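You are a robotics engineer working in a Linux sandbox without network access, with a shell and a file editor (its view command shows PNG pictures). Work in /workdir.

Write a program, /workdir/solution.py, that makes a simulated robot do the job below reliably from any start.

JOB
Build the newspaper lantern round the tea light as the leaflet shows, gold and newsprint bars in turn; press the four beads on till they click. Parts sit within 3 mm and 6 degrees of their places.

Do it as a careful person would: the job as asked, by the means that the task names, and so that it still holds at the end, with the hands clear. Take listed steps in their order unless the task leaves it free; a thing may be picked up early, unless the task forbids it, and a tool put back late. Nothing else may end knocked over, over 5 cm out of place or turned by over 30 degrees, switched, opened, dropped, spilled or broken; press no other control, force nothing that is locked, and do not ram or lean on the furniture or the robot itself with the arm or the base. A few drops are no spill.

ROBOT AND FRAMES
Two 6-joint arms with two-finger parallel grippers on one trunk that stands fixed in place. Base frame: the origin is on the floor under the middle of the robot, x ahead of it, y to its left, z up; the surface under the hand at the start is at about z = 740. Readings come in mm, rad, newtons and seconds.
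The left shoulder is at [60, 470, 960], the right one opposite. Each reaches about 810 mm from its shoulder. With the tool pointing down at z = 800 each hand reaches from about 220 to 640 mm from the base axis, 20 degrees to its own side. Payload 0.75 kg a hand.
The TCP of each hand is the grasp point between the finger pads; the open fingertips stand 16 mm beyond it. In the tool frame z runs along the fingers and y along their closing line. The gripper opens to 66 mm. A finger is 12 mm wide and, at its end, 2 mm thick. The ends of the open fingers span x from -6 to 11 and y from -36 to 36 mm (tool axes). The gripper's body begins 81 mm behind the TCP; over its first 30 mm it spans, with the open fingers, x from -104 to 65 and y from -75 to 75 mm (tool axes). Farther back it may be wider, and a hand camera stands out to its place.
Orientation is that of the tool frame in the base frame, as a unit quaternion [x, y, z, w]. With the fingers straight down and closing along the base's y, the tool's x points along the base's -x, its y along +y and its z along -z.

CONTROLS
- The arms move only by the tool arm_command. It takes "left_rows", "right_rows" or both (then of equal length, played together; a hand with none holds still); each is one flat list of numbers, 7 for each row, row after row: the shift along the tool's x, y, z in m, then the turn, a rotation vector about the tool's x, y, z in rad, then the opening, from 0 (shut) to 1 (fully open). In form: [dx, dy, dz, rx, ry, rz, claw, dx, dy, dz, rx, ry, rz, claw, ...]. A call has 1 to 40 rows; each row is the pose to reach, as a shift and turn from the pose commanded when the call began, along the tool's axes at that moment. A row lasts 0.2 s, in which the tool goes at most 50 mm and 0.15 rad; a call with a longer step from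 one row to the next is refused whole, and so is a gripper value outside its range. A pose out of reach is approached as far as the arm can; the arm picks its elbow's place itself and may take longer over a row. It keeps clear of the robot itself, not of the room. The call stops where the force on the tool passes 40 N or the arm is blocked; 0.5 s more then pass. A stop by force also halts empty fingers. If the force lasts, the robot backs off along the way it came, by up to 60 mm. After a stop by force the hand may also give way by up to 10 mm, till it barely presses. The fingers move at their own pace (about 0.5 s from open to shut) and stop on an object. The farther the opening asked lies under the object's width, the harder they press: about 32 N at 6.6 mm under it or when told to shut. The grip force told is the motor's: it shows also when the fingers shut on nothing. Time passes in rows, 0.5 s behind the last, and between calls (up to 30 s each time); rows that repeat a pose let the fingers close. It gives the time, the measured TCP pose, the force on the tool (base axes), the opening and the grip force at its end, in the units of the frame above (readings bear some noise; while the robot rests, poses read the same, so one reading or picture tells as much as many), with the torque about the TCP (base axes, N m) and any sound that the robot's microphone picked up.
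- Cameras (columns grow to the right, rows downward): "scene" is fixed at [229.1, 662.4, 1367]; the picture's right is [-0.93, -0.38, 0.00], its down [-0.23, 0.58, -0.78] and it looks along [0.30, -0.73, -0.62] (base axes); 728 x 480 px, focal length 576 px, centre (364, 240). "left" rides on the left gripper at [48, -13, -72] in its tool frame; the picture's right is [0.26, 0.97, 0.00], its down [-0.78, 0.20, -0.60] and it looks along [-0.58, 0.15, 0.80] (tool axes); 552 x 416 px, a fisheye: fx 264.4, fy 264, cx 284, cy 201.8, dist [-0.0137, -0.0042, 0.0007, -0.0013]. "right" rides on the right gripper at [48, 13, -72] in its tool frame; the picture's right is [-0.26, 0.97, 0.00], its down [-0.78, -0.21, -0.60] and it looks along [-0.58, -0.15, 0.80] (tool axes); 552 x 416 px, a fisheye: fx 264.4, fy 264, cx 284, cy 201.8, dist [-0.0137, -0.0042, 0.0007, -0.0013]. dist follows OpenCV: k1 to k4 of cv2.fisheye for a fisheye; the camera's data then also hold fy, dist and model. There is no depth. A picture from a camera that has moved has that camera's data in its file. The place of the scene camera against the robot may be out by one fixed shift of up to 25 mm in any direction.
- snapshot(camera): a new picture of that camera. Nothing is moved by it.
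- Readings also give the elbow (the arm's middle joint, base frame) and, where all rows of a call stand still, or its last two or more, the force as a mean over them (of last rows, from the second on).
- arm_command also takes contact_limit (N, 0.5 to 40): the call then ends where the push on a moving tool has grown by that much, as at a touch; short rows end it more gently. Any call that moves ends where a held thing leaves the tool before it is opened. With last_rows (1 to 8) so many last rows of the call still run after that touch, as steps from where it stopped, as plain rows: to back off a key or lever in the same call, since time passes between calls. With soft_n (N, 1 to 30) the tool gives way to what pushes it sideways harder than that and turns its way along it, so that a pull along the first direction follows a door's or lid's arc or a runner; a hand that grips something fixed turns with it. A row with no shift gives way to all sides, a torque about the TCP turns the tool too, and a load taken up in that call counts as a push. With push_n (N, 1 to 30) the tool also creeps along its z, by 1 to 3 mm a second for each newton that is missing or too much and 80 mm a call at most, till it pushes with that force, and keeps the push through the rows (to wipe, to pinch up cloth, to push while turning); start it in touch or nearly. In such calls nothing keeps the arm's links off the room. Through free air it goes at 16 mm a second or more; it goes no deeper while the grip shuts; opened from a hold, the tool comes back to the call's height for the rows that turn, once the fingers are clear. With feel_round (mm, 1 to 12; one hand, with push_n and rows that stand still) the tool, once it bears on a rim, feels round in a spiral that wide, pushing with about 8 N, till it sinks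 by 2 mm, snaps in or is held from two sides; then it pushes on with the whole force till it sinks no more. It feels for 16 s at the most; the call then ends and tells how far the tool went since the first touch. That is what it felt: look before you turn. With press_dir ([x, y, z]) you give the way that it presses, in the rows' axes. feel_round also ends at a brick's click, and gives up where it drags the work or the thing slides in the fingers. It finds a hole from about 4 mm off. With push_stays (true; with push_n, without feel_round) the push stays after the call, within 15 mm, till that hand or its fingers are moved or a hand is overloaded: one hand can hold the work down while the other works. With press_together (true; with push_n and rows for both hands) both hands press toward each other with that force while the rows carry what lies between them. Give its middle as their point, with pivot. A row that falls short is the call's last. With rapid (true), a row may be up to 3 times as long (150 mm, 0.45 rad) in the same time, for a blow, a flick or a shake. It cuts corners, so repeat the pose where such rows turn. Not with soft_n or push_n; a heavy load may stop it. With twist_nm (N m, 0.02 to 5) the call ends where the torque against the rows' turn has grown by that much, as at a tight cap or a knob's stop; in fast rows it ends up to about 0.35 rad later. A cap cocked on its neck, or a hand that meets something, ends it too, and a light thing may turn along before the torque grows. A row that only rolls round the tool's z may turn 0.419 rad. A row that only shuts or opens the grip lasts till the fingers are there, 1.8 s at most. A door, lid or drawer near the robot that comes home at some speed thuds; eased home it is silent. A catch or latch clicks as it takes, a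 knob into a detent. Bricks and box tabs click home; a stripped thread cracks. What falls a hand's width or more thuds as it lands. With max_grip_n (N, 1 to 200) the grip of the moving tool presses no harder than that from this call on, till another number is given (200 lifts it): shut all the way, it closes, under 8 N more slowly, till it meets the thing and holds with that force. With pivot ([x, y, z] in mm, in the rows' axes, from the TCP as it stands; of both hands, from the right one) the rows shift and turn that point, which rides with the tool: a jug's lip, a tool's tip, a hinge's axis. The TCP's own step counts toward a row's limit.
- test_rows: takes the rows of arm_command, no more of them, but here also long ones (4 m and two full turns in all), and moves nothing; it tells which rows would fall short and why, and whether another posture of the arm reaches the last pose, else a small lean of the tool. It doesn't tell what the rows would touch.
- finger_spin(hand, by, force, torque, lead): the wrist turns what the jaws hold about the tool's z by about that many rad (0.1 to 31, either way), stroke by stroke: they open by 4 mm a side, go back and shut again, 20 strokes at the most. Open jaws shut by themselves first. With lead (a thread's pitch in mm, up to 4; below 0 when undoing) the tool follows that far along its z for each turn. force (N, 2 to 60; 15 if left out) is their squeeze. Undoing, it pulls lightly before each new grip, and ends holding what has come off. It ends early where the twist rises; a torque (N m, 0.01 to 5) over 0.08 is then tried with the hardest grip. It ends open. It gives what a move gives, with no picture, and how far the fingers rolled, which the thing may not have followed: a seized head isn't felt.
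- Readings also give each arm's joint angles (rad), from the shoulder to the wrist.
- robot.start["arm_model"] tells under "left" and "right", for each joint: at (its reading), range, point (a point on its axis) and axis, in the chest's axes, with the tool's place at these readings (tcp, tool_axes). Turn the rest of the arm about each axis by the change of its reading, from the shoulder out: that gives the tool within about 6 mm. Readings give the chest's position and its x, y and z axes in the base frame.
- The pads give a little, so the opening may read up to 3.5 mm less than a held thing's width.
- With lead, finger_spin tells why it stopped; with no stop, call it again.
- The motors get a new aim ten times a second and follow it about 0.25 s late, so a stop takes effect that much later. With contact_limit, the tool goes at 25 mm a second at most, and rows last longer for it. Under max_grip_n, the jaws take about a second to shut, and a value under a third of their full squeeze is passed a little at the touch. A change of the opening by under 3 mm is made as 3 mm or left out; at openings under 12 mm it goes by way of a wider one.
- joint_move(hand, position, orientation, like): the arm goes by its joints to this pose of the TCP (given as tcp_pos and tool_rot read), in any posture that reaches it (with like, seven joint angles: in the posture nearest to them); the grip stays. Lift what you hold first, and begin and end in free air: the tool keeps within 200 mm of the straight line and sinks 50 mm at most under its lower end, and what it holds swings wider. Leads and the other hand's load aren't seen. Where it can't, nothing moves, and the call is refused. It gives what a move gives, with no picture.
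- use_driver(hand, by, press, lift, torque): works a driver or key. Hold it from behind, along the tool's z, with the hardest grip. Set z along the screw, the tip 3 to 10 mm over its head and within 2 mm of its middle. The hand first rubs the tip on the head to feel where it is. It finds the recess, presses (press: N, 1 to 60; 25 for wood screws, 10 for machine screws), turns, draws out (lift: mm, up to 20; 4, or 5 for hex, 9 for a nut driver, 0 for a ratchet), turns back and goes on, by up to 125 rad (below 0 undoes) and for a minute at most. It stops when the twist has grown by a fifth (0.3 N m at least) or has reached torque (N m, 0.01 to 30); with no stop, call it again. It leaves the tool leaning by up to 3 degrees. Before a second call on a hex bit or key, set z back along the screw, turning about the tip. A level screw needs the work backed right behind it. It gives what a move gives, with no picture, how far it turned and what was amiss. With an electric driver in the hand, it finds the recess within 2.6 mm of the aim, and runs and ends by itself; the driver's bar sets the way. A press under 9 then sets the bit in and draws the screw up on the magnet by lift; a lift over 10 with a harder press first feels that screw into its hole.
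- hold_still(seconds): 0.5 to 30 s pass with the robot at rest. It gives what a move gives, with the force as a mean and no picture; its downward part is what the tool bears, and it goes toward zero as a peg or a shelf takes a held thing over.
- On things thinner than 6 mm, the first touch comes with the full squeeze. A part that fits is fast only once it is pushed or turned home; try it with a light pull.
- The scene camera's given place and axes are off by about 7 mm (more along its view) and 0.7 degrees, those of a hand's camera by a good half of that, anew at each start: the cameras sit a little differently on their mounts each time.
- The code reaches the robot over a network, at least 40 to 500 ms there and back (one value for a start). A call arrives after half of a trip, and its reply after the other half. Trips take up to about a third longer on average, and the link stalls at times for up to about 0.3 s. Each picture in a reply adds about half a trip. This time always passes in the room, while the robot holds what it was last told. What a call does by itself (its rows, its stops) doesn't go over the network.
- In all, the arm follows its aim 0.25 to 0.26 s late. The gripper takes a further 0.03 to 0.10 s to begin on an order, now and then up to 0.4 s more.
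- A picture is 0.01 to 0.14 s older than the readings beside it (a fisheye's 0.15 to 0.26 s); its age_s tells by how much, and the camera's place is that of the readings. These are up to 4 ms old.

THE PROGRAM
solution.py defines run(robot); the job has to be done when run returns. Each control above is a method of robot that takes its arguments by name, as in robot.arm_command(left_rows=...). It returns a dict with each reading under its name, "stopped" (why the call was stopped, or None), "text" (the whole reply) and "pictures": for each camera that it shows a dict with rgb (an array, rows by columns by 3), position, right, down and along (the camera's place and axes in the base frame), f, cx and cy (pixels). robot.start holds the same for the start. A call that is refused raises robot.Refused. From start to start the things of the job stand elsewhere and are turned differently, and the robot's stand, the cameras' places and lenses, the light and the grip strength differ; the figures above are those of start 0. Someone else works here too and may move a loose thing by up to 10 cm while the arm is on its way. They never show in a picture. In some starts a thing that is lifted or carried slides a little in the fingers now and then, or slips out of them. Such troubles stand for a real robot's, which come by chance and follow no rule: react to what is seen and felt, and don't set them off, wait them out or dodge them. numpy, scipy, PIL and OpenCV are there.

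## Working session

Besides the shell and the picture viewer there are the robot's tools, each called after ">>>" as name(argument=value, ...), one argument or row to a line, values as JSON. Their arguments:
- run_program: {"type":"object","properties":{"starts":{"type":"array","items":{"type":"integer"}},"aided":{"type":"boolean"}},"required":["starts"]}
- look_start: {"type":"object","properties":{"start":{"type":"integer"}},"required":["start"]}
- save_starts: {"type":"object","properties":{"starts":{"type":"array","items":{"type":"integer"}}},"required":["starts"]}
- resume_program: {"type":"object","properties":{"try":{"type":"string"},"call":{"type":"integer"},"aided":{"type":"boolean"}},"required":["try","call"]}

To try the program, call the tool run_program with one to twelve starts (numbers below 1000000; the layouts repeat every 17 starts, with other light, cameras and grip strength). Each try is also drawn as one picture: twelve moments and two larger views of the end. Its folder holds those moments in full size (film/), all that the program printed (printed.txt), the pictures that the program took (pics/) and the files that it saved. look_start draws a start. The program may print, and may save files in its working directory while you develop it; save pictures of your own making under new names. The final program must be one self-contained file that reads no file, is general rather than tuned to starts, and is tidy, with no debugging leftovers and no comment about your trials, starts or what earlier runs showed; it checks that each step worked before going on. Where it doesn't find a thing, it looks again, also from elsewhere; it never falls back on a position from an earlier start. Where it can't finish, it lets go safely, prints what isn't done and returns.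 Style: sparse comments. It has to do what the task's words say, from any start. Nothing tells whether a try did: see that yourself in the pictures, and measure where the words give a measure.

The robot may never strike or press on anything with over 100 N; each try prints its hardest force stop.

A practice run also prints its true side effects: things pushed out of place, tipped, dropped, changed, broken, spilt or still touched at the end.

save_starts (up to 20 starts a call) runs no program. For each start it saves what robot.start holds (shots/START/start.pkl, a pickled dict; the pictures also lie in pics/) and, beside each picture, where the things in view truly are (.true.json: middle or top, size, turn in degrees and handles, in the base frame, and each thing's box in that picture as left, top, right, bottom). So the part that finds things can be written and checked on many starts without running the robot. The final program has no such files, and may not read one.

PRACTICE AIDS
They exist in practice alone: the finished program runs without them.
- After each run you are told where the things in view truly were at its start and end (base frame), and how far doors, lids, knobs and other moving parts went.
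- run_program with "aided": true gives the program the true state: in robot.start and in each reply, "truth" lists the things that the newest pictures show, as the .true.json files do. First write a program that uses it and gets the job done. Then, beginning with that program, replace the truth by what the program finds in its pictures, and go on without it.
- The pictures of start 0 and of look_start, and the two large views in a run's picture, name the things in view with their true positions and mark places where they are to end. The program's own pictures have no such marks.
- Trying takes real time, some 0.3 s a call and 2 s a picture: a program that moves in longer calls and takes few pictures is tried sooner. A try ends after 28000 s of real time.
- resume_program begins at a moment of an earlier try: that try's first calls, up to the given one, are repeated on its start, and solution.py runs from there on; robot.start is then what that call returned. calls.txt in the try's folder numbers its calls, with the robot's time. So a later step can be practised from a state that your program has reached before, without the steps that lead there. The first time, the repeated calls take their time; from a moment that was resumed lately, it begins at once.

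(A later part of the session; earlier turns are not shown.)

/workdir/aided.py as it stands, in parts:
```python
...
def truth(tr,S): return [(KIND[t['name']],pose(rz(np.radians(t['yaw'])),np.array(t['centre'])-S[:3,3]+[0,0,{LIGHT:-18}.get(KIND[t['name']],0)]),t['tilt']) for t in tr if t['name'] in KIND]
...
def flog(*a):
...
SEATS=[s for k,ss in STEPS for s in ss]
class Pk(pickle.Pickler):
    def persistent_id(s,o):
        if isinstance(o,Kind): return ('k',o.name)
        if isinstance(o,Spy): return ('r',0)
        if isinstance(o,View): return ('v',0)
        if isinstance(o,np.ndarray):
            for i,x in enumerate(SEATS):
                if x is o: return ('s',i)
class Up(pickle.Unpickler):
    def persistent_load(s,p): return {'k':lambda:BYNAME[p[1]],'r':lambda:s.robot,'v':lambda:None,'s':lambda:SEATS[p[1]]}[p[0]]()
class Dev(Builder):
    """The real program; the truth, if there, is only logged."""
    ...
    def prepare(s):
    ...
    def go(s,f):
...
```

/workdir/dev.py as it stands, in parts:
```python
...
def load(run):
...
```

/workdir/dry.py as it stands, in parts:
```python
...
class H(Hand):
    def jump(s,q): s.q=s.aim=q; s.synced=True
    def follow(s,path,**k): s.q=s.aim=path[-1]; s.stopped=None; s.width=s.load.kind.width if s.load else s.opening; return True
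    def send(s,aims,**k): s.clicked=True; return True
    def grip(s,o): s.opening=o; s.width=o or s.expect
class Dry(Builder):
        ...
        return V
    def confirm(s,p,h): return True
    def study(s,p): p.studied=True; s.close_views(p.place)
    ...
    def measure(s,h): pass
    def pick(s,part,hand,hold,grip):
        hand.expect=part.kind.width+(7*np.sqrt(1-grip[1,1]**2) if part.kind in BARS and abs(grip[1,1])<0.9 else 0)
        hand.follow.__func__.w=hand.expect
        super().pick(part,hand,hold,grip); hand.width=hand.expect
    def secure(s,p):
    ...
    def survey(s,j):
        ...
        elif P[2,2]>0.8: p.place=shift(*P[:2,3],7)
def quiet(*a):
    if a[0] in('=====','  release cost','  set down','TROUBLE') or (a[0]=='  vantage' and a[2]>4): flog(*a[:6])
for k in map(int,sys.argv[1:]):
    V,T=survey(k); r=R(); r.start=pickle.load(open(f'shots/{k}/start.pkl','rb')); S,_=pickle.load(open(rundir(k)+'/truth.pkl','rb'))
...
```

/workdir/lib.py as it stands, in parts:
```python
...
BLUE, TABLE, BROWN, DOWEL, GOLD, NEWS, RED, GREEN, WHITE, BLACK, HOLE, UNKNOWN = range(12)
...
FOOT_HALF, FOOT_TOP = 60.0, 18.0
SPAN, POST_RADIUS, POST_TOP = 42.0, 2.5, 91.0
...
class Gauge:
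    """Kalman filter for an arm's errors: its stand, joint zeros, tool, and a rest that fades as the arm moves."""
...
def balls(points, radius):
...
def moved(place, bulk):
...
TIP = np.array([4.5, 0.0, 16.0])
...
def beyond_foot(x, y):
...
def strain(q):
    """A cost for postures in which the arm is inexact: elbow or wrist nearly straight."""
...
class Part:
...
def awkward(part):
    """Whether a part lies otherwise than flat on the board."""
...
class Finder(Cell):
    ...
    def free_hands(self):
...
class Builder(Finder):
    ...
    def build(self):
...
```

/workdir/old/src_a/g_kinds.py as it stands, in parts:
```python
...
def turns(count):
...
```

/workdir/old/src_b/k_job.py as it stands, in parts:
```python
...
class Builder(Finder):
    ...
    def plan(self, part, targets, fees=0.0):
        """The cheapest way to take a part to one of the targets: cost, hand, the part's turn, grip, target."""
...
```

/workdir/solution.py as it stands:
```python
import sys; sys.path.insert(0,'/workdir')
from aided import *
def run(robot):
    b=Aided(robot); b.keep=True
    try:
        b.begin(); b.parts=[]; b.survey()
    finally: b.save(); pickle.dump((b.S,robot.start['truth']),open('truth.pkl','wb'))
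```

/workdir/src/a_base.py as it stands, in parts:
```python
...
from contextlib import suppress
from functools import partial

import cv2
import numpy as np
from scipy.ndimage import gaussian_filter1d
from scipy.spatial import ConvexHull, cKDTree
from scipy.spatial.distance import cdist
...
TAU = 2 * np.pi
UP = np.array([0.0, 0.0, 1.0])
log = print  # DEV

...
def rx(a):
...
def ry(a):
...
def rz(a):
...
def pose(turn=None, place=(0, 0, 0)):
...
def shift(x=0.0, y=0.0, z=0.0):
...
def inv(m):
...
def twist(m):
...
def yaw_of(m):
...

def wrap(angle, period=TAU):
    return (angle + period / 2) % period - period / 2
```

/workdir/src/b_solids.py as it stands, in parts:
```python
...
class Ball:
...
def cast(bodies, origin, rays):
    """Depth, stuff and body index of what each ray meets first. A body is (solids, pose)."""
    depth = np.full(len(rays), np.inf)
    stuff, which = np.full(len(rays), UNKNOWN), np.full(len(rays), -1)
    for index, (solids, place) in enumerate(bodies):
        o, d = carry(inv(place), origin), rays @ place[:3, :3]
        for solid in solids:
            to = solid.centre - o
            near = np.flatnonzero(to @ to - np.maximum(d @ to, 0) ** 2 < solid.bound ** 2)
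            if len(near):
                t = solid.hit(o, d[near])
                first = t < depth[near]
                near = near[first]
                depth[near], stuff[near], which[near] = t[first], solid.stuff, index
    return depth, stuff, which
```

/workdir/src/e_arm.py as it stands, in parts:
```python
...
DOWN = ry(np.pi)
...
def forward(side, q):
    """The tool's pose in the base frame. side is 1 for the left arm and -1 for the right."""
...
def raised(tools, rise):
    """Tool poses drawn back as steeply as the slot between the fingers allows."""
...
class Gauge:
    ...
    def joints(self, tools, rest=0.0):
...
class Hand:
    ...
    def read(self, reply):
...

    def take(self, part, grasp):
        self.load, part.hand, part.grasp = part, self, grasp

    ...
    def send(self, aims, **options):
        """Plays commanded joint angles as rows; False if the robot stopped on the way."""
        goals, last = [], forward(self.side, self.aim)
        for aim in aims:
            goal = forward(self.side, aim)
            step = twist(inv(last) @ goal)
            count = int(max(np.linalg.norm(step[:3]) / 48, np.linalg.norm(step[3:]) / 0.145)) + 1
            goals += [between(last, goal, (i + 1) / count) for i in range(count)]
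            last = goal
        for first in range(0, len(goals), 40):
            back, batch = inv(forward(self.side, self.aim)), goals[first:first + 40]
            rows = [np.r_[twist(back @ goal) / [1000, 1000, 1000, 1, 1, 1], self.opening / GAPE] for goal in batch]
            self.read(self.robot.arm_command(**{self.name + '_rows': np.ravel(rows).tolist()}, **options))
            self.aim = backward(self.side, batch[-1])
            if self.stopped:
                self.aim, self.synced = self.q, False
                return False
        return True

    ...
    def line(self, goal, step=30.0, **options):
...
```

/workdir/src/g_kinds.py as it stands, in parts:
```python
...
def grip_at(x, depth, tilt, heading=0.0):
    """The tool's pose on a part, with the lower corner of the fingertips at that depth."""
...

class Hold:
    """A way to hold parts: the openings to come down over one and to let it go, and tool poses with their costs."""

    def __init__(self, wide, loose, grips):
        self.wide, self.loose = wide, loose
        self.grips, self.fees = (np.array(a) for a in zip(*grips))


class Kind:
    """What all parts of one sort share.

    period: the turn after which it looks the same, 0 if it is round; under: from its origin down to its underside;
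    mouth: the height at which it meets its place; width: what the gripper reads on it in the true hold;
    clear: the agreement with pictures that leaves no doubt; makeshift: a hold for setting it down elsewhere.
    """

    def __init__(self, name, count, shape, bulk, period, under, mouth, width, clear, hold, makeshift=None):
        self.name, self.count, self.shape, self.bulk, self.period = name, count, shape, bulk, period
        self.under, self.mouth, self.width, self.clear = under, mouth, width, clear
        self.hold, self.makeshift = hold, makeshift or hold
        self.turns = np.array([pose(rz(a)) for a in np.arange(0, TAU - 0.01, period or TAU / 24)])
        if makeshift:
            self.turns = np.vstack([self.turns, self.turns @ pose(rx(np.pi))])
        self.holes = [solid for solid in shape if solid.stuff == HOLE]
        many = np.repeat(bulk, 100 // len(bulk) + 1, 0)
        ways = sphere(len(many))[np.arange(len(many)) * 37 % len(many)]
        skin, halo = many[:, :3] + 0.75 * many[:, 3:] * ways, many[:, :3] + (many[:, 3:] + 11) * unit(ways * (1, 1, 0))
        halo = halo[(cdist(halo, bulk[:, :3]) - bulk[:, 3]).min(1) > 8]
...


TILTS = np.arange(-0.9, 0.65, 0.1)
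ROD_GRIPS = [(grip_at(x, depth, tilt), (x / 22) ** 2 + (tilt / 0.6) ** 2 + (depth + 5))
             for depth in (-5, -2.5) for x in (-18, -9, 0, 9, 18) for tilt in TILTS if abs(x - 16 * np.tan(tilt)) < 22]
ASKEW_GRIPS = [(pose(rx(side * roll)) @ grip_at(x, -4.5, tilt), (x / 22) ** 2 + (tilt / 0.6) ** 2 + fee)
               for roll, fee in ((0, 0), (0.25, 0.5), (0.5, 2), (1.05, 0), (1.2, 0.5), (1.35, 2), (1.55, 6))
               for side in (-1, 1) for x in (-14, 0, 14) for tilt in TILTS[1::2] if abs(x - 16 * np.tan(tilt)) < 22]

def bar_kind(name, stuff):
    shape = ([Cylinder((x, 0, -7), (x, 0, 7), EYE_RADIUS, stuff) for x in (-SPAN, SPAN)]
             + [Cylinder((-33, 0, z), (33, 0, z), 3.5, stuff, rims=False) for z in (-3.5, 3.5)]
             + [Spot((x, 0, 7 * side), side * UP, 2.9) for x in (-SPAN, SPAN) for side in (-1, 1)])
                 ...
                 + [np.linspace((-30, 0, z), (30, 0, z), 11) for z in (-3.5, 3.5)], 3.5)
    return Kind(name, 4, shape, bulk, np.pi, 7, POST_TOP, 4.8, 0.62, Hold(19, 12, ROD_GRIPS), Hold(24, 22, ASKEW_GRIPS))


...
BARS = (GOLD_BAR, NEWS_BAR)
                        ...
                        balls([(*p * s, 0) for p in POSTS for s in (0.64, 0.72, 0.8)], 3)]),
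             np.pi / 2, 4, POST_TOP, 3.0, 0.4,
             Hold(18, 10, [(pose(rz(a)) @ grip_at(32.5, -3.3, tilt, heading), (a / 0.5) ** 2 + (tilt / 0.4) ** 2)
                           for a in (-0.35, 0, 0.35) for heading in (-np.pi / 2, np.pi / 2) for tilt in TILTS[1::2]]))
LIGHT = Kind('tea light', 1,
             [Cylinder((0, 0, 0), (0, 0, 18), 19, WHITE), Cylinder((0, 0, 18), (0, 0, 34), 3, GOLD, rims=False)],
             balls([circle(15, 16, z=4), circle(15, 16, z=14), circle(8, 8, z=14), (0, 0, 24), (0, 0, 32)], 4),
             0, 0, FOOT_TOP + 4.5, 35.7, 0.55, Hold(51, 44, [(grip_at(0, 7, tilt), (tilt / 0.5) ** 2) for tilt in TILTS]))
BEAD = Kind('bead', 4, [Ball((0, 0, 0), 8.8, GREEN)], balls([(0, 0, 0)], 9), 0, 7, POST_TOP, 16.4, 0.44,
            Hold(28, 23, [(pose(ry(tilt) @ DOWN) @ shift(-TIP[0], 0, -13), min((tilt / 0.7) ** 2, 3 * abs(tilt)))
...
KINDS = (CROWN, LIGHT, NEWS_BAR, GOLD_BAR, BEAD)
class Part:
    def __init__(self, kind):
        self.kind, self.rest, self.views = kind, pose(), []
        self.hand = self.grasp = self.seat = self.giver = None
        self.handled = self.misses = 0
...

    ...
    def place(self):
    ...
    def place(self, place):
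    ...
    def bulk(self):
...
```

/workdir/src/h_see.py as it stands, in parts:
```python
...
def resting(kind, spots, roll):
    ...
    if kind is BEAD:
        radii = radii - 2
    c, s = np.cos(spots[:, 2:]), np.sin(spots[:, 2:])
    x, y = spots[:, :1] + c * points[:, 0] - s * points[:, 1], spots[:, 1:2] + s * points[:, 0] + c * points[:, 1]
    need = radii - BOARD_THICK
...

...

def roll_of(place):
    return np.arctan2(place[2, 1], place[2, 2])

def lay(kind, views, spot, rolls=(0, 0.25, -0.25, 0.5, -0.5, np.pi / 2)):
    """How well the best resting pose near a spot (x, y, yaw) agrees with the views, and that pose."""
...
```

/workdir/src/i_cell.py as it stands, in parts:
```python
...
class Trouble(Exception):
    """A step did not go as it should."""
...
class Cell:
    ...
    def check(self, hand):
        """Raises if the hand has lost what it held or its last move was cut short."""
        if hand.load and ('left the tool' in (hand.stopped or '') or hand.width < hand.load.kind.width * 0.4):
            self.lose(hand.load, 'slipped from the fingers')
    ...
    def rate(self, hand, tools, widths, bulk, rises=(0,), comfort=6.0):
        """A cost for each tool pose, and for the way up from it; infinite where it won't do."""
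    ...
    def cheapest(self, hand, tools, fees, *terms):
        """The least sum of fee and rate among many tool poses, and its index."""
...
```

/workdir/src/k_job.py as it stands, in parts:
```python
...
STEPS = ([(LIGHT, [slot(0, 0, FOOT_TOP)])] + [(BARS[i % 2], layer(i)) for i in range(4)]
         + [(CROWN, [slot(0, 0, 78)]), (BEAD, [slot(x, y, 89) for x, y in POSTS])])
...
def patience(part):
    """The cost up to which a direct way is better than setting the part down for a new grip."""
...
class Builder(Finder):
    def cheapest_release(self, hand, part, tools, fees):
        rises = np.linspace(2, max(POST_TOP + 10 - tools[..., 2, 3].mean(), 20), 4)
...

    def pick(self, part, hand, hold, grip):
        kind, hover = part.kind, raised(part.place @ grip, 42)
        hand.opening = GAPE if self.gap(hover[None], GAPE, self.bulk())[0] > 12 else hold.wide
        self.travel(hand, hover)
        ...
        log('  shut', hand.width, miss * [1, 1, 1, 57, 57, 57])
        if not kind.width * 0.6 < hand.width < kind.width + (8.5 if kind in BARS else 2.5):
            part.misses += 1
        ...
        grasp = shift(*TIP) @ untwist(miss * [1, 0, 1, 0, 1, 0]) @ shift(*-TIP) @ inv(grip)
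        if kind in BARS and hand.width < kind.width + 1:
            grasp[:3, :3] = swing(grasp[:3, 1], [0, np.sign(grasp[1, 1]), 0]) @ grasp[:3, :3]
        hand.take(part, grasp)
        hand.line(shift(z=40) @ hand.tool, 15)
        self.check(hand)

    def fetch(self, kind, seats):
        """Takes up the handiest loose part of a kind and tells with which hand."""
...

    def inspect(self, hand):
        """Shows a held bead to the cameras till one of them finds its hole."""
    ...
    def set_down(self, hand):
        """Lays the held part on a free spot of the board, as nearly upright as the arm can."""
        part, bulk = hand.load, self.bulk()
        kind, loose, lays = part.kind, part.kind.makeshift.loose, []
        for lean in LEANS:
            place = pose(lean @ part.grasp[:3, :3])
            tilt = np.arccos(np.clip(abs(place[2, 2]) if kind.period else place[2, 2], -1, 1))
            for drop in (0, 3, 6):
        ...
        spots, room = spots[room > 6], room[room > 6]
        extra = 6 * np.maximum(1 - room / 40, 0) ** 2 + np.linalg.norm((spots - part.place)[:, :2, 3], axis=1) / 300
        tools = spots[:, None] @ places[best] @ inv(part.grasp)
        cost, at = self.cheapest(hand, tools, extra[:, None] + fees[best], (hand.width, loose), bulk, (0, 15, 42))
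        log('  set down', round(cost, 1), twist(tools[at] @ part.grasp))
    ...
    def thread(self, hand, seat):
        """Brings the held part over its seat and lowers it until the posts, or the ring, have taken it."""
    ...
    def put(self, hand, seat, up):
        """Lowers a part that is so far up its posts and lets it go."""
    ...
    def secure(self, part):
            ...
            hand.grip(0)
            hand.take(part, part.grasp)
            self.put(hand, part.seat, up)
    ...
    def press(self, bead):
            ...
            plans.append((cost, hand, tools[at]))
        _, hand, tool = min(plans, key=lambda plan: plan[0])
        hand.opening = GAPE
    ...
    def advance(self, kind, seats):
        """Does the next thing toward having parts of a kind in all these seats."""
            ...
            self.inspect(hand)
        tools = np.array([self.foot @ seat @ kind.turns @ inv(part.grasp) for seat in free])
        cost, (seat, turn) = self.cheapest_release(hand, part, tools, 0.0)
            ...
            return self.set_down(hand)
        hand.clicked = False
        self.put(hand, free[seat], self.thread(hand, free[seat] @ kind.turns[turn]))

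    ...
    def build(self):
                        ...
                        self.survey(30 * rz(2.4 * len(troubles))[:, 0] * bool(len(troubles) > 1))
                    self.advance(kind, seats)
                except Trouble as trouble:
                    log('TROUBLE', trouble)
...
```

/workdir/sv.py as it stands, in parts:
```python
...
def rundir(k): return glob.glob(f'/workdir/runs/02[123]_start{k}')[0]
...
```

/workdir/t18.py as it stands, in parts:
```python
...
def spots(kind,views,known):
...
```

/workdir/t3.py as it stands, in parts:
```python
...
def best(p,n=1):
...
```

```bash
cd /workdir && python - <<'E'
def sub(f,a,b,n=1):
    s=open(f).read(); assert a in s,(f,a); open(f,'w').write(s.replace(a,b,n))
def cut(f,a,b,new):
    s=open(f).read(); i=s.index(a); j=s.index(b,i); open(f,'w').write(s[:i]+new+s[j:])
f='/workdir/src/g_kinds.py'
cut(f,'class Hold:','        self.holes =','''class Hold:
    """A way to hold parts.

    widths: the least and the most that the gripper reads in it; wide, loose: the openings to come down over a
    part and to let it go; grips: tool poses on the part, each with its cost.
    """

    def __init__(self, widths, wide, loose, grips):
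        self.widths, self.wide, self.loose = widths, wide, loose
        self.grips, self.fees = (np.array(a) for a in zip(*grips))


class Kind:
    """What all parts of one sort share.

    period: the turn after which it looks the same, 0 if it is round; under: from its origin down to its underside;
    mouth: the height at which it meets its place; clear: the agreement with pictures that leaves no doubt;
    holds: the first is for building, the others only for setting it down elsewhere.
    """

    def __init__(self, name, count, shape, bulk, period, under, mouth, clear, holds):
        self.name, self.count, self.shape, self.bulk, self.period = name, count, shape, bulk, period
        self.under, self.mouth, self.clear, self.holds, self.hold = under, mouth, clear, holds, holds[0]
        self.turns = np.array([pose(rz(a)) for a in np.arange(0, TAU - 0.01, period or TAU / 24)])
        if period:
            self.turns = np.vstack([self.turns, self.turns @ pose(rx(np.pi))])
''')
cut(f,'ROD_GRIPS =','\n\ndef bar_kind','''BY_RODS = Hold((3, 6), 19, 12,
               [(grip_at(x, depth, tilt), (x / 22) ** 2 + (tilt / 0.6) ** 2 + (depth + 5))
                for depth in (-5, -2.5) for x in (-18, -9, 0, 9, 18) for tilt in TILTS if abs(x - 16 * np.tan(tilt)) < 22])
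ASKEW = Hold((3, 13.5), 24, 22,
             [(pose(rx(side * roll)) @ grip_at(x, -4.5, tilt), (x / 22) ** 2 + (tilt / 0.6) ** 2 + fee)
              for roll, fee in ((0, 0), (0.25, 0.5), (0.5, 2), (1.05, 0), (1.2, 0.5), (1.35, 2), (1.55, 6))
              for side in (-1, 1) for x in (-14, 0, 14) for tilt in TILTS[1::2] if abs(x - 16 * np.tan(tilt)) < 22])
BY_EYE = Hold((15, 22), 33, 28,
              [(grip_at(x, -4.5, tilt, heading), 1 + (heading / 0.8) ** 2 + (tilt / 0.6) ** 2)
               for x in (-SPAN, SPAN) for heading in np.arange(-0.9, 1, 0.3) for tilt in TILTS[1::2]])
''')
sub(f,"4.8, 0.62, Hold(19, 12, ROD_GRIPS), Hold(24, 22, ASKEW_GRIPS))","0.62, (BY_RODS, ASKEW, BY_EYE))")
cut(f,"             np.pi / 2, 4, POST_TOP, 3.0","LIGHT = Kind",'''             np.pi / 2, 4, POST_TOP, 0.4,
             [Hold((1.5, 5.5), 18, 10,
                   [(pose(rz(a)) @ grip_at(32.5, -3.3, tilt, heading), (a / 0.5) ** 2 + (tilt / 0.4) ** 2)
                    for a in (-0.35, 0, 0.35) for heading in (-np.pi / 2, np.pi / 2) for tilt in TILTS[1::2]])])
''')
sub(f,"0, 0, FOOT_TOP + 4.5, 35.7, 0.55, Hold(51, 44, [(grip_at(0, 7, tilt), (tilt / 0.5) ** 2) for tilt in TILTS]))","0, 0, FOOT_TOP + 4.5, 0.55,\n             [Hold((32, 39), 51, 44, [(grip_at(0, 7, tilt), (tilt / 0.5) ** 2) for tilt in TILTS])])")
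cut(f,"POST_TOP, 16.4, 0.44","KINDS = ",'''POST_TOP, 0.44,
            [Hold((12, 19), 28, 23, [(pose(ry(tilt) @ DOWN) @ shift(-TIP[0], 0, -13), min((tilt / 0.7) ** 2, 3 * abs(tilt)))
                                     for tilt in np.arange(-3.15, 3.1, 0.15)])])
''')
sub(f,"self.hand = self.grasp = self.seat","self.hand = self.hold = self.grasp = self.seat")
sub('/workdir/src/h_see.py',"        radii = radii - 2\n","        points, radii = points - kind.under * UP, 0 * radii\n")
sub('/workdir/src/i_cell.py',"hand.width < hand.load.kind.width * 0.4","hand.width < hand.load.hold.widths[0] / 2")
sub('/workdir/src/a_base.py',"from scipy.spatial import C","from scipy.optimize import linear_sum_assignment\nfrom scipy.spatial import C")
f='/workdir/src/k_job.py'
cut(f,'    def cheapest_release','    def confirm','''    def release_terms(self, part, seat):
        hold = part.kind.hold
        return (hold.widths[1], hold.loose), self.bulk(part), np.linspace(2, max(POST_TOP + 10 - seat[2, 3], 20), 4)

    def plans(self, part, seats):
        """For each seat the best way to take a part, for it or just to set it down anew: cost, hand, hold, grip."""
        kind, plans = part.kind, [[] for _ in seats]
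        for hand in self.hands:
            for hold in kind.holds:
                grips = kind.turns[:, None] @ hold.grips
                take = hold.fees + self.rate(hand, part.place @ grips, (hold.wide,), self.bulk(), (0, 15, 42))
                grips, take = grips[np.argmin(take, 0), np.arange(len(hold.grips))], take.min(0) + 2 * part.misses
                for seat, found in zip(seats, plans):
                    found.append((take.min() + patience(part), hand, hold, grips[np.argmin(take)]))
                    if hold is kind.hold:
                        tools = (self.foot @ seat @ kind.turns)[:, None] @ hold.grips
                        cost, (_, best) = self.cheapest(hand, tools, take, *self.release_terms(part, seat))
                        found.append((cost, hand, hold, grips[best]))
        return [min(found, key=lambda plan: plan[0]) for found in plans]

    def outlook(self, part, spots, seat):
        """Roughly what it will cost to bring a part from each of the spots to a seat."""
        kind, costs = part.kind, []
        for hand in self.hands:
            tools = (self.foot @ seat @ kind.turns)[:, None] @ kind.hold.grips
            give = kind.hold.fees + self.rate(hand, tools, *self.release_terms(part, seat)).min(0)
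            for k in np.argsort(give)[:6]:
                costs.append(give[k] + strain(hand.gauge.joints(spots[:, None] @ kind.turns @ kind.hold.grips[k])).min(1))
        return np.minimum(np.min(costs, 0), 30)

''')
sub(f,"if not kind.width * 0.6 < hand.width < kind.width + (8.5 if kind in BARS else 2.5):","if not hold.widths[0] < hand.width < hold.widths[1] + (hold is BY_RODS) * 6:")
sub(f,"        if kind in BARS and hand.width < kind.width + 1:\n","        if kind in BARS and hand.width < BY_RODS.widths[1]:\n            # The pads have turned it flat against them.\n")
sub(f,"        hand.take(part, grasp)\n        hand.line(shift(z=40)","        hand.take(part, hold, grasp)\n        hand.line(shift(z=40)")
sub(f,"hand.take(part, part.grasp)","hand.take(part, part.hold, part.grasp)")
sub('/workdir/src/e_arm.py',"""    def take(self, part, grasp):
        self.load, part.hand, part.grasp = part, self, grasp""","""    def take(self, part, hold, grasp):
        self.load, part.hand, part.hold, part.grasp = part, self, hold, grasp""")
cut(f,'    def fetch','    def inspect','''    def fetch(self, kind, free):
        """Takes up a part for one of the free seats, so that the other parts suit the seats still to come."""
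        seats = free + [seat for other, later in STEPS for seat in later if other is kind and seat[2, 3] > free[0][2, 3]]
        while True:
            loose = [part for part in self.parts if part.kind is kind and part.seat is None]
            plans = [self.plans(part, seats) for part in loose]
            costs = np.reshape([[min(plan[0], 100) for plan in row] for row in plans], (-1, len(seats)))
            pairs = zip(*linear_sum_assignment(costs * np.where(np.arange(len(seats)) < len(free), 1, 0.9)
                                               - 200 * (np.arange(len(seats)) < len(free))))
            cost, i, j = min(((costs[i, j], i, j) for i, j in pairs if j < len(free)), default=(100, 0, 0))
            if cost == 100:
                raise Trouble(f'no {kind.name} is to be had')
            part, (_, hand, hold, grip) = loose[i], plans[i][j]
            if part.studied or not awkward(part):
                break
            self.study(part)
        log('=====', kind.name, round(cost, 1), hand.name, kind.holds.index(hold), twist(part.place), twist(grip @ shift(*TIP) @ pose(DOWN)))
        part.goal = seats[j]
        self.pick(part, hand, hold, grip)
        return hand

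''')
sub(f,"kind, loose, lays = part.kind, part.kind.makeshift.loose, []","kind, loose, lays = part.kind, part.hold.loose, []")
sub(f,"""        extra = 6 * np.maximum(1 - room / 40, 0) ** 2 + np.linalg.norm((spots - part.place)[:, :2, 3], axis=1) / 300
""","""        flat = shift(z=kind.under) @ spots @ pose(rz(yaw_of(places[best[0]])))
        extra = (6 * np.maximum(1 - room / 40, 0) ** 2 + self.outlook(part, flat, part.goal)
                 + np.linalg.norm((spots - part.place)[:, :2, 3], axis=1) / 300)
""")
cut(f,"        tools = np.array([self.foot @ seat @ kind.turns @ inv(part.grasp) for seat in free])","        hand.clicked = False",'''        tools = self.foot @ part.goal @ kind.turns @ inv(part.grasp)
        cost, turn = self.cheapest(hand, tools, 0.0, *self.release_terms(part, part.goal))
        log('  release cost', round(cost, 1))
        if hand.width > kind.hold.widths[1] or cost > patience(part) + 3 or part.misses > 1 + 2 * part.handled:
            return self.set_down(hand)
''')
sub(f,"self.put(hand, free[seat], self.thread(hand, free[seat] @ kind.turns[turn]))","self.put(hand, part.goal, self.thread(hand, part.goal @ kind.turns[turn]))")
sub('/workdir/src/g_kinds.py',"self.grasp = self.seat = self.giver","self.grasp = self.goal = self.seat = self.giver")
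f='/workdir/dry.py'
sub(f,"s.width=s.load.kind.width if s.load","s.width=s.expect if s.load")
cut(f,"        hand.expect=","        super().pick","        hand.expect=np.mean(hold.widths) if hold is not ASKEW else 4.8+7*np.sqrt(1-grip[1,1]**2)*(abs(grip[1,1])<0.9)\n")
cut(f,"def quiet","for k in","""def quiet(*a):
    if (a[0]=='=====' and a[2]>4) or (a[0]=='  release cost' and a[1]>3) or a[0]=='  set down' or (a[0]=='TROUBLE' and 'set down' not in str(a[1])): flog(*a[:6])
""")
sub('/workdir/aided.py',"        if isinstance(o,Spy)","        if isinstance(o,Hold): return ('h',HOLDS.index(o))\n        if isinstance(o,Spy)")
sub('/workdir/aided.py',"'r':lambda","'h':lambda:HOLDS[p[1]],'r':lambda")
sub('/workdir/aided.py',"class Pk(","HOLDS=[h for k in KINDS for h in k.holds]\nclass Pk(")
E
python build.py; export OMP_NUM_THREADS=1 OPENBLAS_NUM_THREADS=1; (timeout 550 python dry.py 1 3 4 5 6 7 8 > v/d1.txt 2>&1 &); timeout 550 python dry.py 9 10 11 12 14 16 > v/d2.txt 2>&1; sleep 45; cat v/d1.txt v/d2.txt | uniq | cut -c1-110 | head -90
```

```text
#### layout 1 14 [(0, 0), (0, 0), (0, 109), (0, 0)] 11s
TROUBLE no bead is to be had
GAVE UP no bead is to be had
32s
#### layout 3 14 [(0, 0), (0, 0), (0, 0), (0, 0)] 11s
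TROUBLE no bead is to be had
GAVE UP no bead is to be had
30s
#### layout 4 14 [(0, 0), (0, 0), (0, 0), (0, 0)] 11s
===== gold bar 9.6 right 2 [102.3  -26.     7.    -0.     0.     1.42]
  release cost inf
  set down 4.1 [ -45.   -125.      7.     -0.      0.     -0.22]
29s
#### layout 5 14 [(0, 0), (0, 0), (0, 0), (0, 0)] 11s
TROUBLE no bead is to be had
GAVE UP no bead is to be had
30s
#### layout 6 14 [(0, 0), (0, 0), (0, 0), (0, 0)] 12s
===== gold bar 9.6 left 1 [142.7  158.    -2.     1.21   1.21   1.21]
  release cost inf
  set down 5.5 [-95.   125.    11.93   1.79  -2.06  -0.48]
===== newsprint bar 9.5 right 1 [96.    2.3   7.   -0.    0.    1.83]
26s
#### layout 7 14 [(0, 0), (0, 0), (0, 0), (0, 79)] 11s
29s
#### layout 8 14 [(0, 0), (0, 0), (0, 0), (154, 155)] 11s
===== newsprint bar 8.1 right 2 [  95.2  -289.7    -5.     -0.      0.      0.08]
  release cost inf
  set down 2.1 [-120.    -25.      7.     -0.     -0.      1.57]
TROUBLE no bead is to be had
GAVE UP no bead is to be had
27s
#### layout 9 14 [(0, 0), (0, 0), (0, 0), (0, 0)] 11s
===== newsprint bar 7.6 right 1 [-106.3  -301.5    -2.      1.57    0.04    0.04]
  set down 3.6 [ -70.   -200.     12.02    0.04   -0.2    -2.45]
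27s
#### layout 10 14 [(0, 0), (0, 0), (0, 0), (0, 0)] 10s
===== newsprint bar 5.3 left 0 [-80.   288.8    2.28  -0.22   0.02   2.95]
34s
#### layout 11 14 [(0, 0), (0, 0), (0, 0), (0, 131)] 11s
34s
#### layout 12 14 [(0, 0), (0, 0), (0, 0), (0, 0)] 12s
===== newsprint bar 8.7 left 1 [ 58.3  294.    -2.     0.02   2.21   2.21]
  set down 4.6 [-70.   175.    11.01   0.33   0.23   1.43]
28s
#### layout 14 14 [(0, 0), (0, 0), (0, 0), (0, 0)] 10s
33s
#### layout 16 14 [(0, 0), (0, 0), (0, 0), (0, 0)] 10s
===== gold bar 8.3 left 2 [ 49.2  290.8    1.65  -0.01   0.12   0.08]
  release cost inf
  set down 4.8 [-95.   125.     7.    -0.     0.    -1.57]
===== gold bar 4.7 left 0 [-95.   125.     7.     0.     0.    -1.57]
===== newsprint bar 5.9 left 0 [-101.1   288.8     3.02    0.24    0.17    0.13]
===== bead 4.9 right 0 [117.5 -60.8   7.    0.    0.    0. ]
23s
```

```bash
cd /workdir && cat > t29.py <<'E'
from sv import *
class R: pass
for k,P in ((1,(129,-23,-5)),(3,(133,-59,-5)),(3,(88,-30,7)),(5,(91,21,7)),(8,(144,-33,-5))):
    r=R(); r.start=pickle.load(open(f'shots/{k}/start.pkl','rb')); S,_=pickle.load(open(rundir(k)+'/truth.pkl','rb'))
    b=Builder(r); b.wall=max(152,P[0]+17)
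    for h in b.hands: h.gauge=Gauge(h.side,S)
    for built in (0,1):
        b.parts=[]
        if built:
            for kind,seats in STEPS[:-1]:
                for s in seats: p=Part(kind); p.place=s; b.parts.append(p)
        for rolls in ((0,),np.arange(-.6,.61,.15)):
            O=[(a,t,ro) for a in np.arange(48)*TAU/48 for t in np.arange(-1,1.01,.1) for ro in rolls]
            tools=np.array([pose(rz(a)@rx(ro)@ry(t)@DOWN,P)@shift(-4.5,0,-13) for a,t,ro in O]); out=[]
            for h in b.hands:
                c,i=b.cheapest(h,tools,0.,(28,),b.bulk(),(0,15,42)); i=i[0]
                out.append(f"{h.name} {c:.1f} {np.array(O[i])} q2 {h.gauge.joints(tools[i])[2]:.2f} gap {b.gap(tools[i][None],28,b.bulk())[0]:.1f}" if c<99 else h.name+' inf')
            print(k,P,'built' if built else 'bare ',len(rolls),*out)
E
python t29.py
```

```text
1 (129, -23, -5) bare  1 left inf right inf
1 (129, -23, -5) bare  9 left inf right inf
1 (129, -23, -5) built 1 left inf right inf
1 (129, -23, -5) built 9 left inf right inf
3 (133, -59, -5) bare  1 left inf right inf
3 (133, -59, -5) bare  9 left inf right 1.1 [ 0.13 -0.3   0.3 ] q2 0.99 gap 2.5
3 (133, -59, -5) built 1 left inf right inf
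3 (133, -59, -5) built 9 left inf right 1.1 [ 0.13 -0.3   0.3 ] q2 0.99 gap 2.5
3 (88, -30, 7) bare  1 left inf right 0.6 [ 1.7 -0.7  0. ] q2 0.96 gap 3.8
3 (88, -30, 7) bare  9 left inf right 0.6 [ 1.7 -0.7  0. ] q2 0.96 gap 3.8
3 (88, -30, 7) built 1 left inf right 0.6 [ 1.7 -0.8  0. ] q2 0.99 gap 3.7
3 (88, -30, 7) built 9 left inf right 0.6 [ 1.7 -0.8  0. ] q2 0.99 gap 3.7
5 (91, 21, 7) bare  1 left inf right 2.6 [4.45 0.4  0.  ] q2 0.77 gap 2.5
5 (91, 21, 7) bare  9 left 3.4 [ 5.24 -0.9  -0.3 ] q2 0.92 gap 1.1 right 2.4 [ 1.83 -0.2  -0.3 ] q2 0.79 gap 2.2
5 (91, 21, 7) built 1 left inf right inf
5 (91, 21, 7) built 9 left inf right inf
8 (144, -33, -5) bare  1 left inf right 2.9 [ 0.52 -0.6   0.  ] q2 0.83 gap 1.7
8 (144, -33, -5) bare  9 left inf right 1.9 [ 0.52 -0.6   0.15] q2 0.87 gap 3.6
8 (144, -33, -5) built 1 left inf right inf
8 (144, -33, -5) built 9 left inf right 1.9 [ 0.52 -0.6   0.15] q2 0.87 gap 3.6
```

```bash
cd /workdir && cat > t29.py <<'E'
from sv import *
class R: pass
for k,P in ((1,(129,-23,-5)),(1,(129,0,-5)),(0,(129,-23,-5)),(0,(100,0,7)),(0,(80,0,7)),(1,(75,0,7)),(5,(91,21,7)),(8,(144,-33,-5))):
    r=R(); r.start=pickle.load(open(f'shots/{k}/start.pkl','rb')); S,_=pickle.load(open(rundir(k)+'/truth.pkl','rb'))
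    b=Builder(r); b.wall=max(152,P[0]+17)
    for h in b.hands: h.gauge=Gauge(h.side,S)
    for built in (0,1):
        b.parts=[]
        if built:
            for kind,seats in STEPS[:-1]:
                for s in seats: p=Part(kind); p.place=s; b.parts.append(p)
        O=[(a,t,ro,x,d) for a in np.arange(48)*TAU/48 for t in np.arange(-.9,.91,.15) for ro in np.arange(-.45,.46,.15) for x in (-2.5,0,2.5) for d in (3,1.5)]
        tools=np.array([pose(rz(a)@rx(ro)@ry(t)@DOWN,P)@shift(-4.5+x,0,-16+d) for a,t,ro,x,d in O]); out=[]; O=np.array(O)
        for h in b.hands:
            c,i=b.cheapest(h,tools,abs(O[:,3])*.4+(3-O[:,4])*.7,(25,),b.bulk(),(0,15,42)); i=i[0]
            out.append(f"{h.name} {c:.1f} {np.array(O[i])} q2 {h.gauge.joints(tools[i])[2]:.2f} gap {b.gap(tools[i][None],25,b.bulk())[0]:.1f}" if c<99 else h.name+' inf')
        print(k,P,'built' if built else 'bare ',*out)
E
time python t29.py
```

```text
1 (129, -23, -5) bare  left inf right 2.9 [ 0.39 -0.45  0.45 -2.5   3.  ] q2 1.02 gap 1.8
1 (129, -23, -5) built left inf right 3.3 [ 0.52 -0.45  0.45 -2.5   3.  ] q2 0.93 gap 0.9
1 (129, 0, -5) bare  left inf right inf
1 (129, 0, -5) built left inf right inf
0 (129, -23, -5) bare  left inf right inf
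0 (129, -23, -5) built left inf right inf
0 (100, 0, 7) bare  left inf right inf
0 (100, 0, 7) built left inf right inf
0 (80, 0, 7) bare  left inf right inf
0 (80, 0, 7) built left inf right inf
1 (75, 0, 7) bare  left inf right 2.1 [ 3.27  0.   -0.45  0.    3.  ] q2 0.82 gap 2.5
1 (75, 0, 7) built left inf right 2.3 [ 3.27  0.   -0.45  0.    3.  ] q2 0.82 gap 2.2
5 (91, 21, 7) bare  left 3.4 [ 5.24 -0.9  -0.3  -2.5   3.  ] q2 0.91 gap 2.6 right 2.0 [ 4.32  0.45 -0.15  0.    3.  ] q2 0.76 gap 3.9
5 (91, 21, 7) built left inf right 4.1 [ 4.06  0.45 -0.45  0.    1.5 ] q2 0.76 gap 2.1
8 (144, -33, -5) bare  left inf right 1.8 [ 0.52 -0.6   0.15  0.    3.  ] q2 0.87 gap 3.8
8 (144, -33, -5) built left inf right 1.8 [ 0.52 -0.6   0.15  0.    3.  ] q2 0.87 gap 3.8
real	0m19.105s
user	0m28.381s
sys	0m0.710s
```

```bash
cd /workdir && python - <<'E'
def sub(f,a,b,n=1):
    s=open(f).read(); assert a in s,(f,a); open(f,'w').write(s.replace(a,b,n))
def cut(f,a,b,new):
    s=open(f).read(); i=s.index(a); j=s.index(b,i); open(f,'w').write(s[:i]+new+s[j:])
f='/workdir/src/g_kinds.py'
cut(f,"BEAD = Kind(","KINDS = ",'''BY_SIDES = Hold((12, 19), 28, 23, [(pose(ry(tilt) @ DOWN) @ shift(-TIP[0], 0, -13), min((tilt / 0.7) ** 2, 3 * abs(tilt)))
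                                   for tilt in np.arange(-3.15, 3.1, 0.15)])
ANYHOW = Hold((12, 19), 25, 23,
              [(pose(rz(a) @ rx(roll) @ ry(tilt) @ DOWN) @ shift(x - TIP[0], 0, depth - 16),
                3.5 + 0.4 * abs(x) - 0.7 * depth + roll ** 2)
               for a in (0, TAU / 48) for roll in np.arange(-0.45, 0.5, 0.15) for tilt in np.arange(-0.9, 0.95, 0.15)
               for x in (-2.5, 0, 2.5) for depth in (1.5, 3)])
BEAD = Kind('bead', 4, [Ball((0, 0, 0), 8.8, GREEN)], balls([(0, 0, 0)], 9), 0, 7, POST_TOP, 0.44, (BY_SIDES, ANYHOW))
''')
f='/workdir/src/k_job.py'
cut(f,'    def plans(self','    def outlook','''    def easiest(self, part, bulk):
        """The easiest way to take a part up, never mind what for: cost, hand, hold, grip."""
        ways = []
        for hand in self.hands:
            for hold in part.kind.holds:
                grips, fees = part.kind.turns[:, None] @ hold.grips, hold.fees
                if hold is ANYHOW:
                    grips, fees = pose(part.place[:3, :3].T) @ grips, fees + 3 * tilt_of(part.place)
                cost, at = self.cheapest(hand, part.place @ grips, fees, (hold.wide,), bulk, LIFTS)
                ways.append((cost, hand, hold, grips[at]))
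        return min(ways, key=first)

    def plans(self, part, seats, bulk):
        """For each seat the best way to take a part, for it or just to set it down anew: cost, hand, hold, grip."""
        kind, hold, plans = part.kind, part.kind.hold, [(np.inf,)] * len(seats)
        grips = kind.turns[:, None] @ hold.grips
        for hand in self.hands:
            take = hold.fees + self.rate(hand, part.place @ grips, (hold.wide,), bulk, LIFTS)
            for k, seat in enumerate(seats):
                tools = (self.foot @ seat @ kind.turns)[:, None] @ hold.grips
                cost, (_, best) = self.cheapest(hand, tools, take.min(0), *self.release_terms(part, seat))
                plans[k] = min(plans[k], (cost, hand, hold, grips[np.argmin(take[:, best]), best]), key=first)
        if max(map(first, plans)) > patience(part):
            cost, *way = self.easiest(part, bulk)
            plans = [min(plan, (cost + patience(part), *way), key=first) for plan in plans]
        return plans

''')
cut(f,'    def fetch','    def inspect','''    def choose(self, kind, free):
        """A part for one of the free seats, such that the other parts suit the seats still to come, and its plan."""
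        seats = free + [seat for other, later in STEPS for seat in later if other is kind and seat[2, 3] > free[0][2, 3]]
        loose = [part for part in self.parts if part.kind is kind and part.seat is None]
        for squeeze in (0, 1.5, 3) if loose else ():
            plans = [self.plans(part, seats, self.bulk() - (0, 0, 0, squeeze)) for part in loose]
            costs = np.array([[min(plan[0], 100) + 2 * part.misses for plan in row] for part, row in zip(loose, plans)])
            pairs = zip(*linear_sum_assignment(np.where(np.arange(len(seats)) < len(free), costs - 200, 0.9 * costs)))
            cost, i, j = min((costs[i, j], i, j) for i, j in pairs if j < len(free))
            if cost < 100:
                loose[i].goal = seats[j]
                return loose[i], plans[i][j]
        raise Trouble(f'no {kind.name} is to be had')

    def fetch(self, kind, free):
        """Takes up a part for one of the free seats and tells with which hand."""
        part, plan = self.choose(kind, free)
        while awkward(part) and not part.studied:
            self.study(part)
            part, plan = self.choose(kind, free)
        self.pick(part, *plan)
        return part.hand

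    def clear_the_back(self):
        """Brings forward a part that the lantern would later keep the hands from."""
        for part in self.parts:
            x, y = part.place[:2, 3]
            if x > 0 and beyond_foot(x, y) < 100 and not part.handled and not part.misses and part.kind is not LIGHT:
                index = max(k for k, (kind, _) in enumerate(STEPS) if kind is part.kind)
                built = [moved(seat, kind.bulk) for kind, seats in STEPS[:index] for seat in seats]
                if self.easiest(part, np.vstack([self.bulk()] + built))[0] > self.easiest(part, self.bulk())[0] + 1.5:
                    if not part.studied:
                        self.study(part)
                    part.goal = min(STEPS[index][1], key=lambda seat: -y * seat[1, 3])
                    self.pick(part, *self.easiest(part, self.bulk() - (0, 0, 0, 0.5)))
                    self.set_down(part.hand)

''')
sub(f,"""    def pick(self, part, hand, hold, grip):
        kind, hover = part.kind, raised(part.place @ grip, 42)
""","""    def pick(self, part, cost, hand, hold, grip):
        log('=====', part.kind.name, round(cost, 1), hand.name, part.kind.holds.index(hold), twist(part.place), twist(grip @ shift(*TIP) @ pose(DOWN)))
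        kind, hover = part.kind, raised(part.place @ grip, LIFTS[-1])
""")
sub(f,"bulk, (0, 15, 42))","bulk, LIFTS)")
sub(f,"LEANS = ","LIFTS = (0, 15, 42)\nLEANS = ")
sub(f,"tilt = np.arccos(np.clip(abs(place[2, 2]) if kind.period else place[2, 2], -1, 1))","tilt = min(tilt_of(place), np.pi - tilt_of(place)) if kind.period else tilt_of(place)")
sub(f,"_, hand, tool = min(plans, key=lambda plan: plan[0])","_, hand, tool = min(plans, key=first)")
sub(f,"                    self.advance(kind, seats)\n","                    if kind is LIGHT and len(self.free_hands()) == 2:\n                        self.clear_the_back()\n                    self.advance(kind, seats)\n")
sub(f,"        if hand.width > kind.hold.widths[1] or","        if part.kind is not kind or hand.width > kind.hold.widths[1] or")
f='/workdir/src/a_base.py'
sub(f,"def wrap(","""def roll_of(m):
    return np.arctan2(m[2, 1], m[2, 2])


def tilt_of(m):
    return np.arccos(np.clip(m[2, 2], -1, 1))


def wrap(""")
sub(f,"log = print","first = itemgetter(0)\nlog = print")
sub(f,"from functools import partial\n","from functools import partial\nfrom operator import itemgetter\n")
cut('/workdir/src/h_see.py',"def roll_of","def lay(","")
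sub('/workdir/src/e_arm.py',"""        for first in range(0, len(goals), 40):
            back, batch = inv(forward(self.side, self.aim)), goals[first:first + 40]""","""        for start in range(0, len(goals), 40):
            back, batch = inv(forward(self.side, self.aim)), goals[start:start + 40]""")
sub('/workdir/src/b_solids.py',"""                first = t < depth[near]
                near = near[first]
                depth[near], stuff[near], which[near] = t[first], solid.stuff, index""","""                closer = t < depth[near]
                near = near[closer]
                depth[near], stuff[near], which[near] = t[closer], solid.stuff, index""")
f='/workdir/dry.py'
sub(f,"def pick(s,part,hand,hold,grip):","def pick(s,part,c,hand,hold,grip):")
sub(f,"super().pick(part,hand,hold,grip)","super().pick(part,c,hand,hold,grip)")
sub(f,"def quiet(*a):\n    if (a[0]=='=====' and a[2]>4)","def quiet(*a):\n    if (a[0]=='=====' and (a[2]>4.9 or a[4]))")
E
python build.py; export OMP_NUM_THREADS=1 OPENBLAS_NUM_THREADS=1; (timeout 550 python dry.py 1 3 4 5 > v/d1.txt 2>&1 &); timeout 550 python dry.py 8 9 15 6 > v/d2.txt 2>&1; sleep 25; cat v/d1.txt v/d2.txt | uniq | cut -c1-110 | head -70
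```

```text
#### layout 1 14 [(0, 0), (0, 0), (0, 109), (0, 0)] 11s
===== bead 11.3 right 1 [130.  -22.8  -5.    0.    0.    0. ]
38s
#### layout 3 14 [(0, 0), (0, 0), (0, 0), (0, 0)] 11s
===== bead 9.6 right 1 [132.8 -58.8  -5.    0.    0.    0. ]
31s
#### layout 4 14 [(0, 0), (0, 0), (0, 0), (0, 0)] 11s
===== gold bar 9.6 right 2 [102.3  -26.     7.    -0.     0.     1.42]
  release cost inf
  set down 4.1 [ -45.   -125.      7.     -0.      0.     -0.22]
29s
#### layout 5 14 [(0, 0), (0, 0), (0, 0), (0, 0)] 12s
  set down 1.6 [-120.     25.      9.      0.02   -0.05   -1.83]
#### layout 8 14 [(0, 0), (0, 0), (0, 0), (154, 155)] 11s
===== newsprint bar 8.1 right 2 [  95.2  -289.7    -5.     -0.      0.      0.08]
  release cost inf
  set down 2.1 [-120.    -25.      7.     -0.     -0.      1.57]
===== bead 21.2 right 1 [146.   -32.8   -5.     0.24   2.68   0.  ]
  release cost inf
  set down 13.2 [-95.   100.    12.    -1.15   1.34  -0.95]
28s
#### layout 9 14 [(0, 0), (0, 0), (0, 0), (0, 0)] 12s
===== newsprint bar 7.6 right 1 [-106.3  -301.5    -2.      1.57    0.04    0.04]
  set down 3.6 [ -70.   -200.     12.02    0.04   -0.2    -2.45]
29s
#### layout 15 14 [(0, 0), (0, 0), (0, 0), (0, 0)] 11s
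21s
#### layout 6 14 [(0, 0), (0, 0), (0, 0), (0, 0)] 12s
===== gold bar 9.6 left 1 [142.7  158.    -2.     1.21   1.21   1.21]
  release cost inf
  set down 5.5 [-95.   125.    11.93   1.79  -2.06  -0.48]
===== newsprint bar 9.5 right 1 [96.    2.3   7.   -0.    0.    1.83]
25s
```

```bash
cd /workdir && cat > x_part.py <<'E'
import sys; sys.path.insert(0,'/workdir')
from aided import *
def run(robot):
    b=Dev(robot)
    def job():
        b.prepare(); b.survey(np.zeros(3))
        bars=[p for p in b.parts if p.kind in BARS]; L=STEPS[1][1]
        bars.sort(key=lambda p:-b.plans(p,L[1:],b.bulk())[0][0]-2*tilt_of(p.place)-awkward(p))
        for p in bars[2:]: p.misses=40
        STEPS[:]=[(bars[0].kind,L[:1]),(bars[1].kind,L[1:]),STEPS[-1]]
        b.build()
    b.go(job)
E
cp x_part.py solution.py
```

```text
(no output)
```

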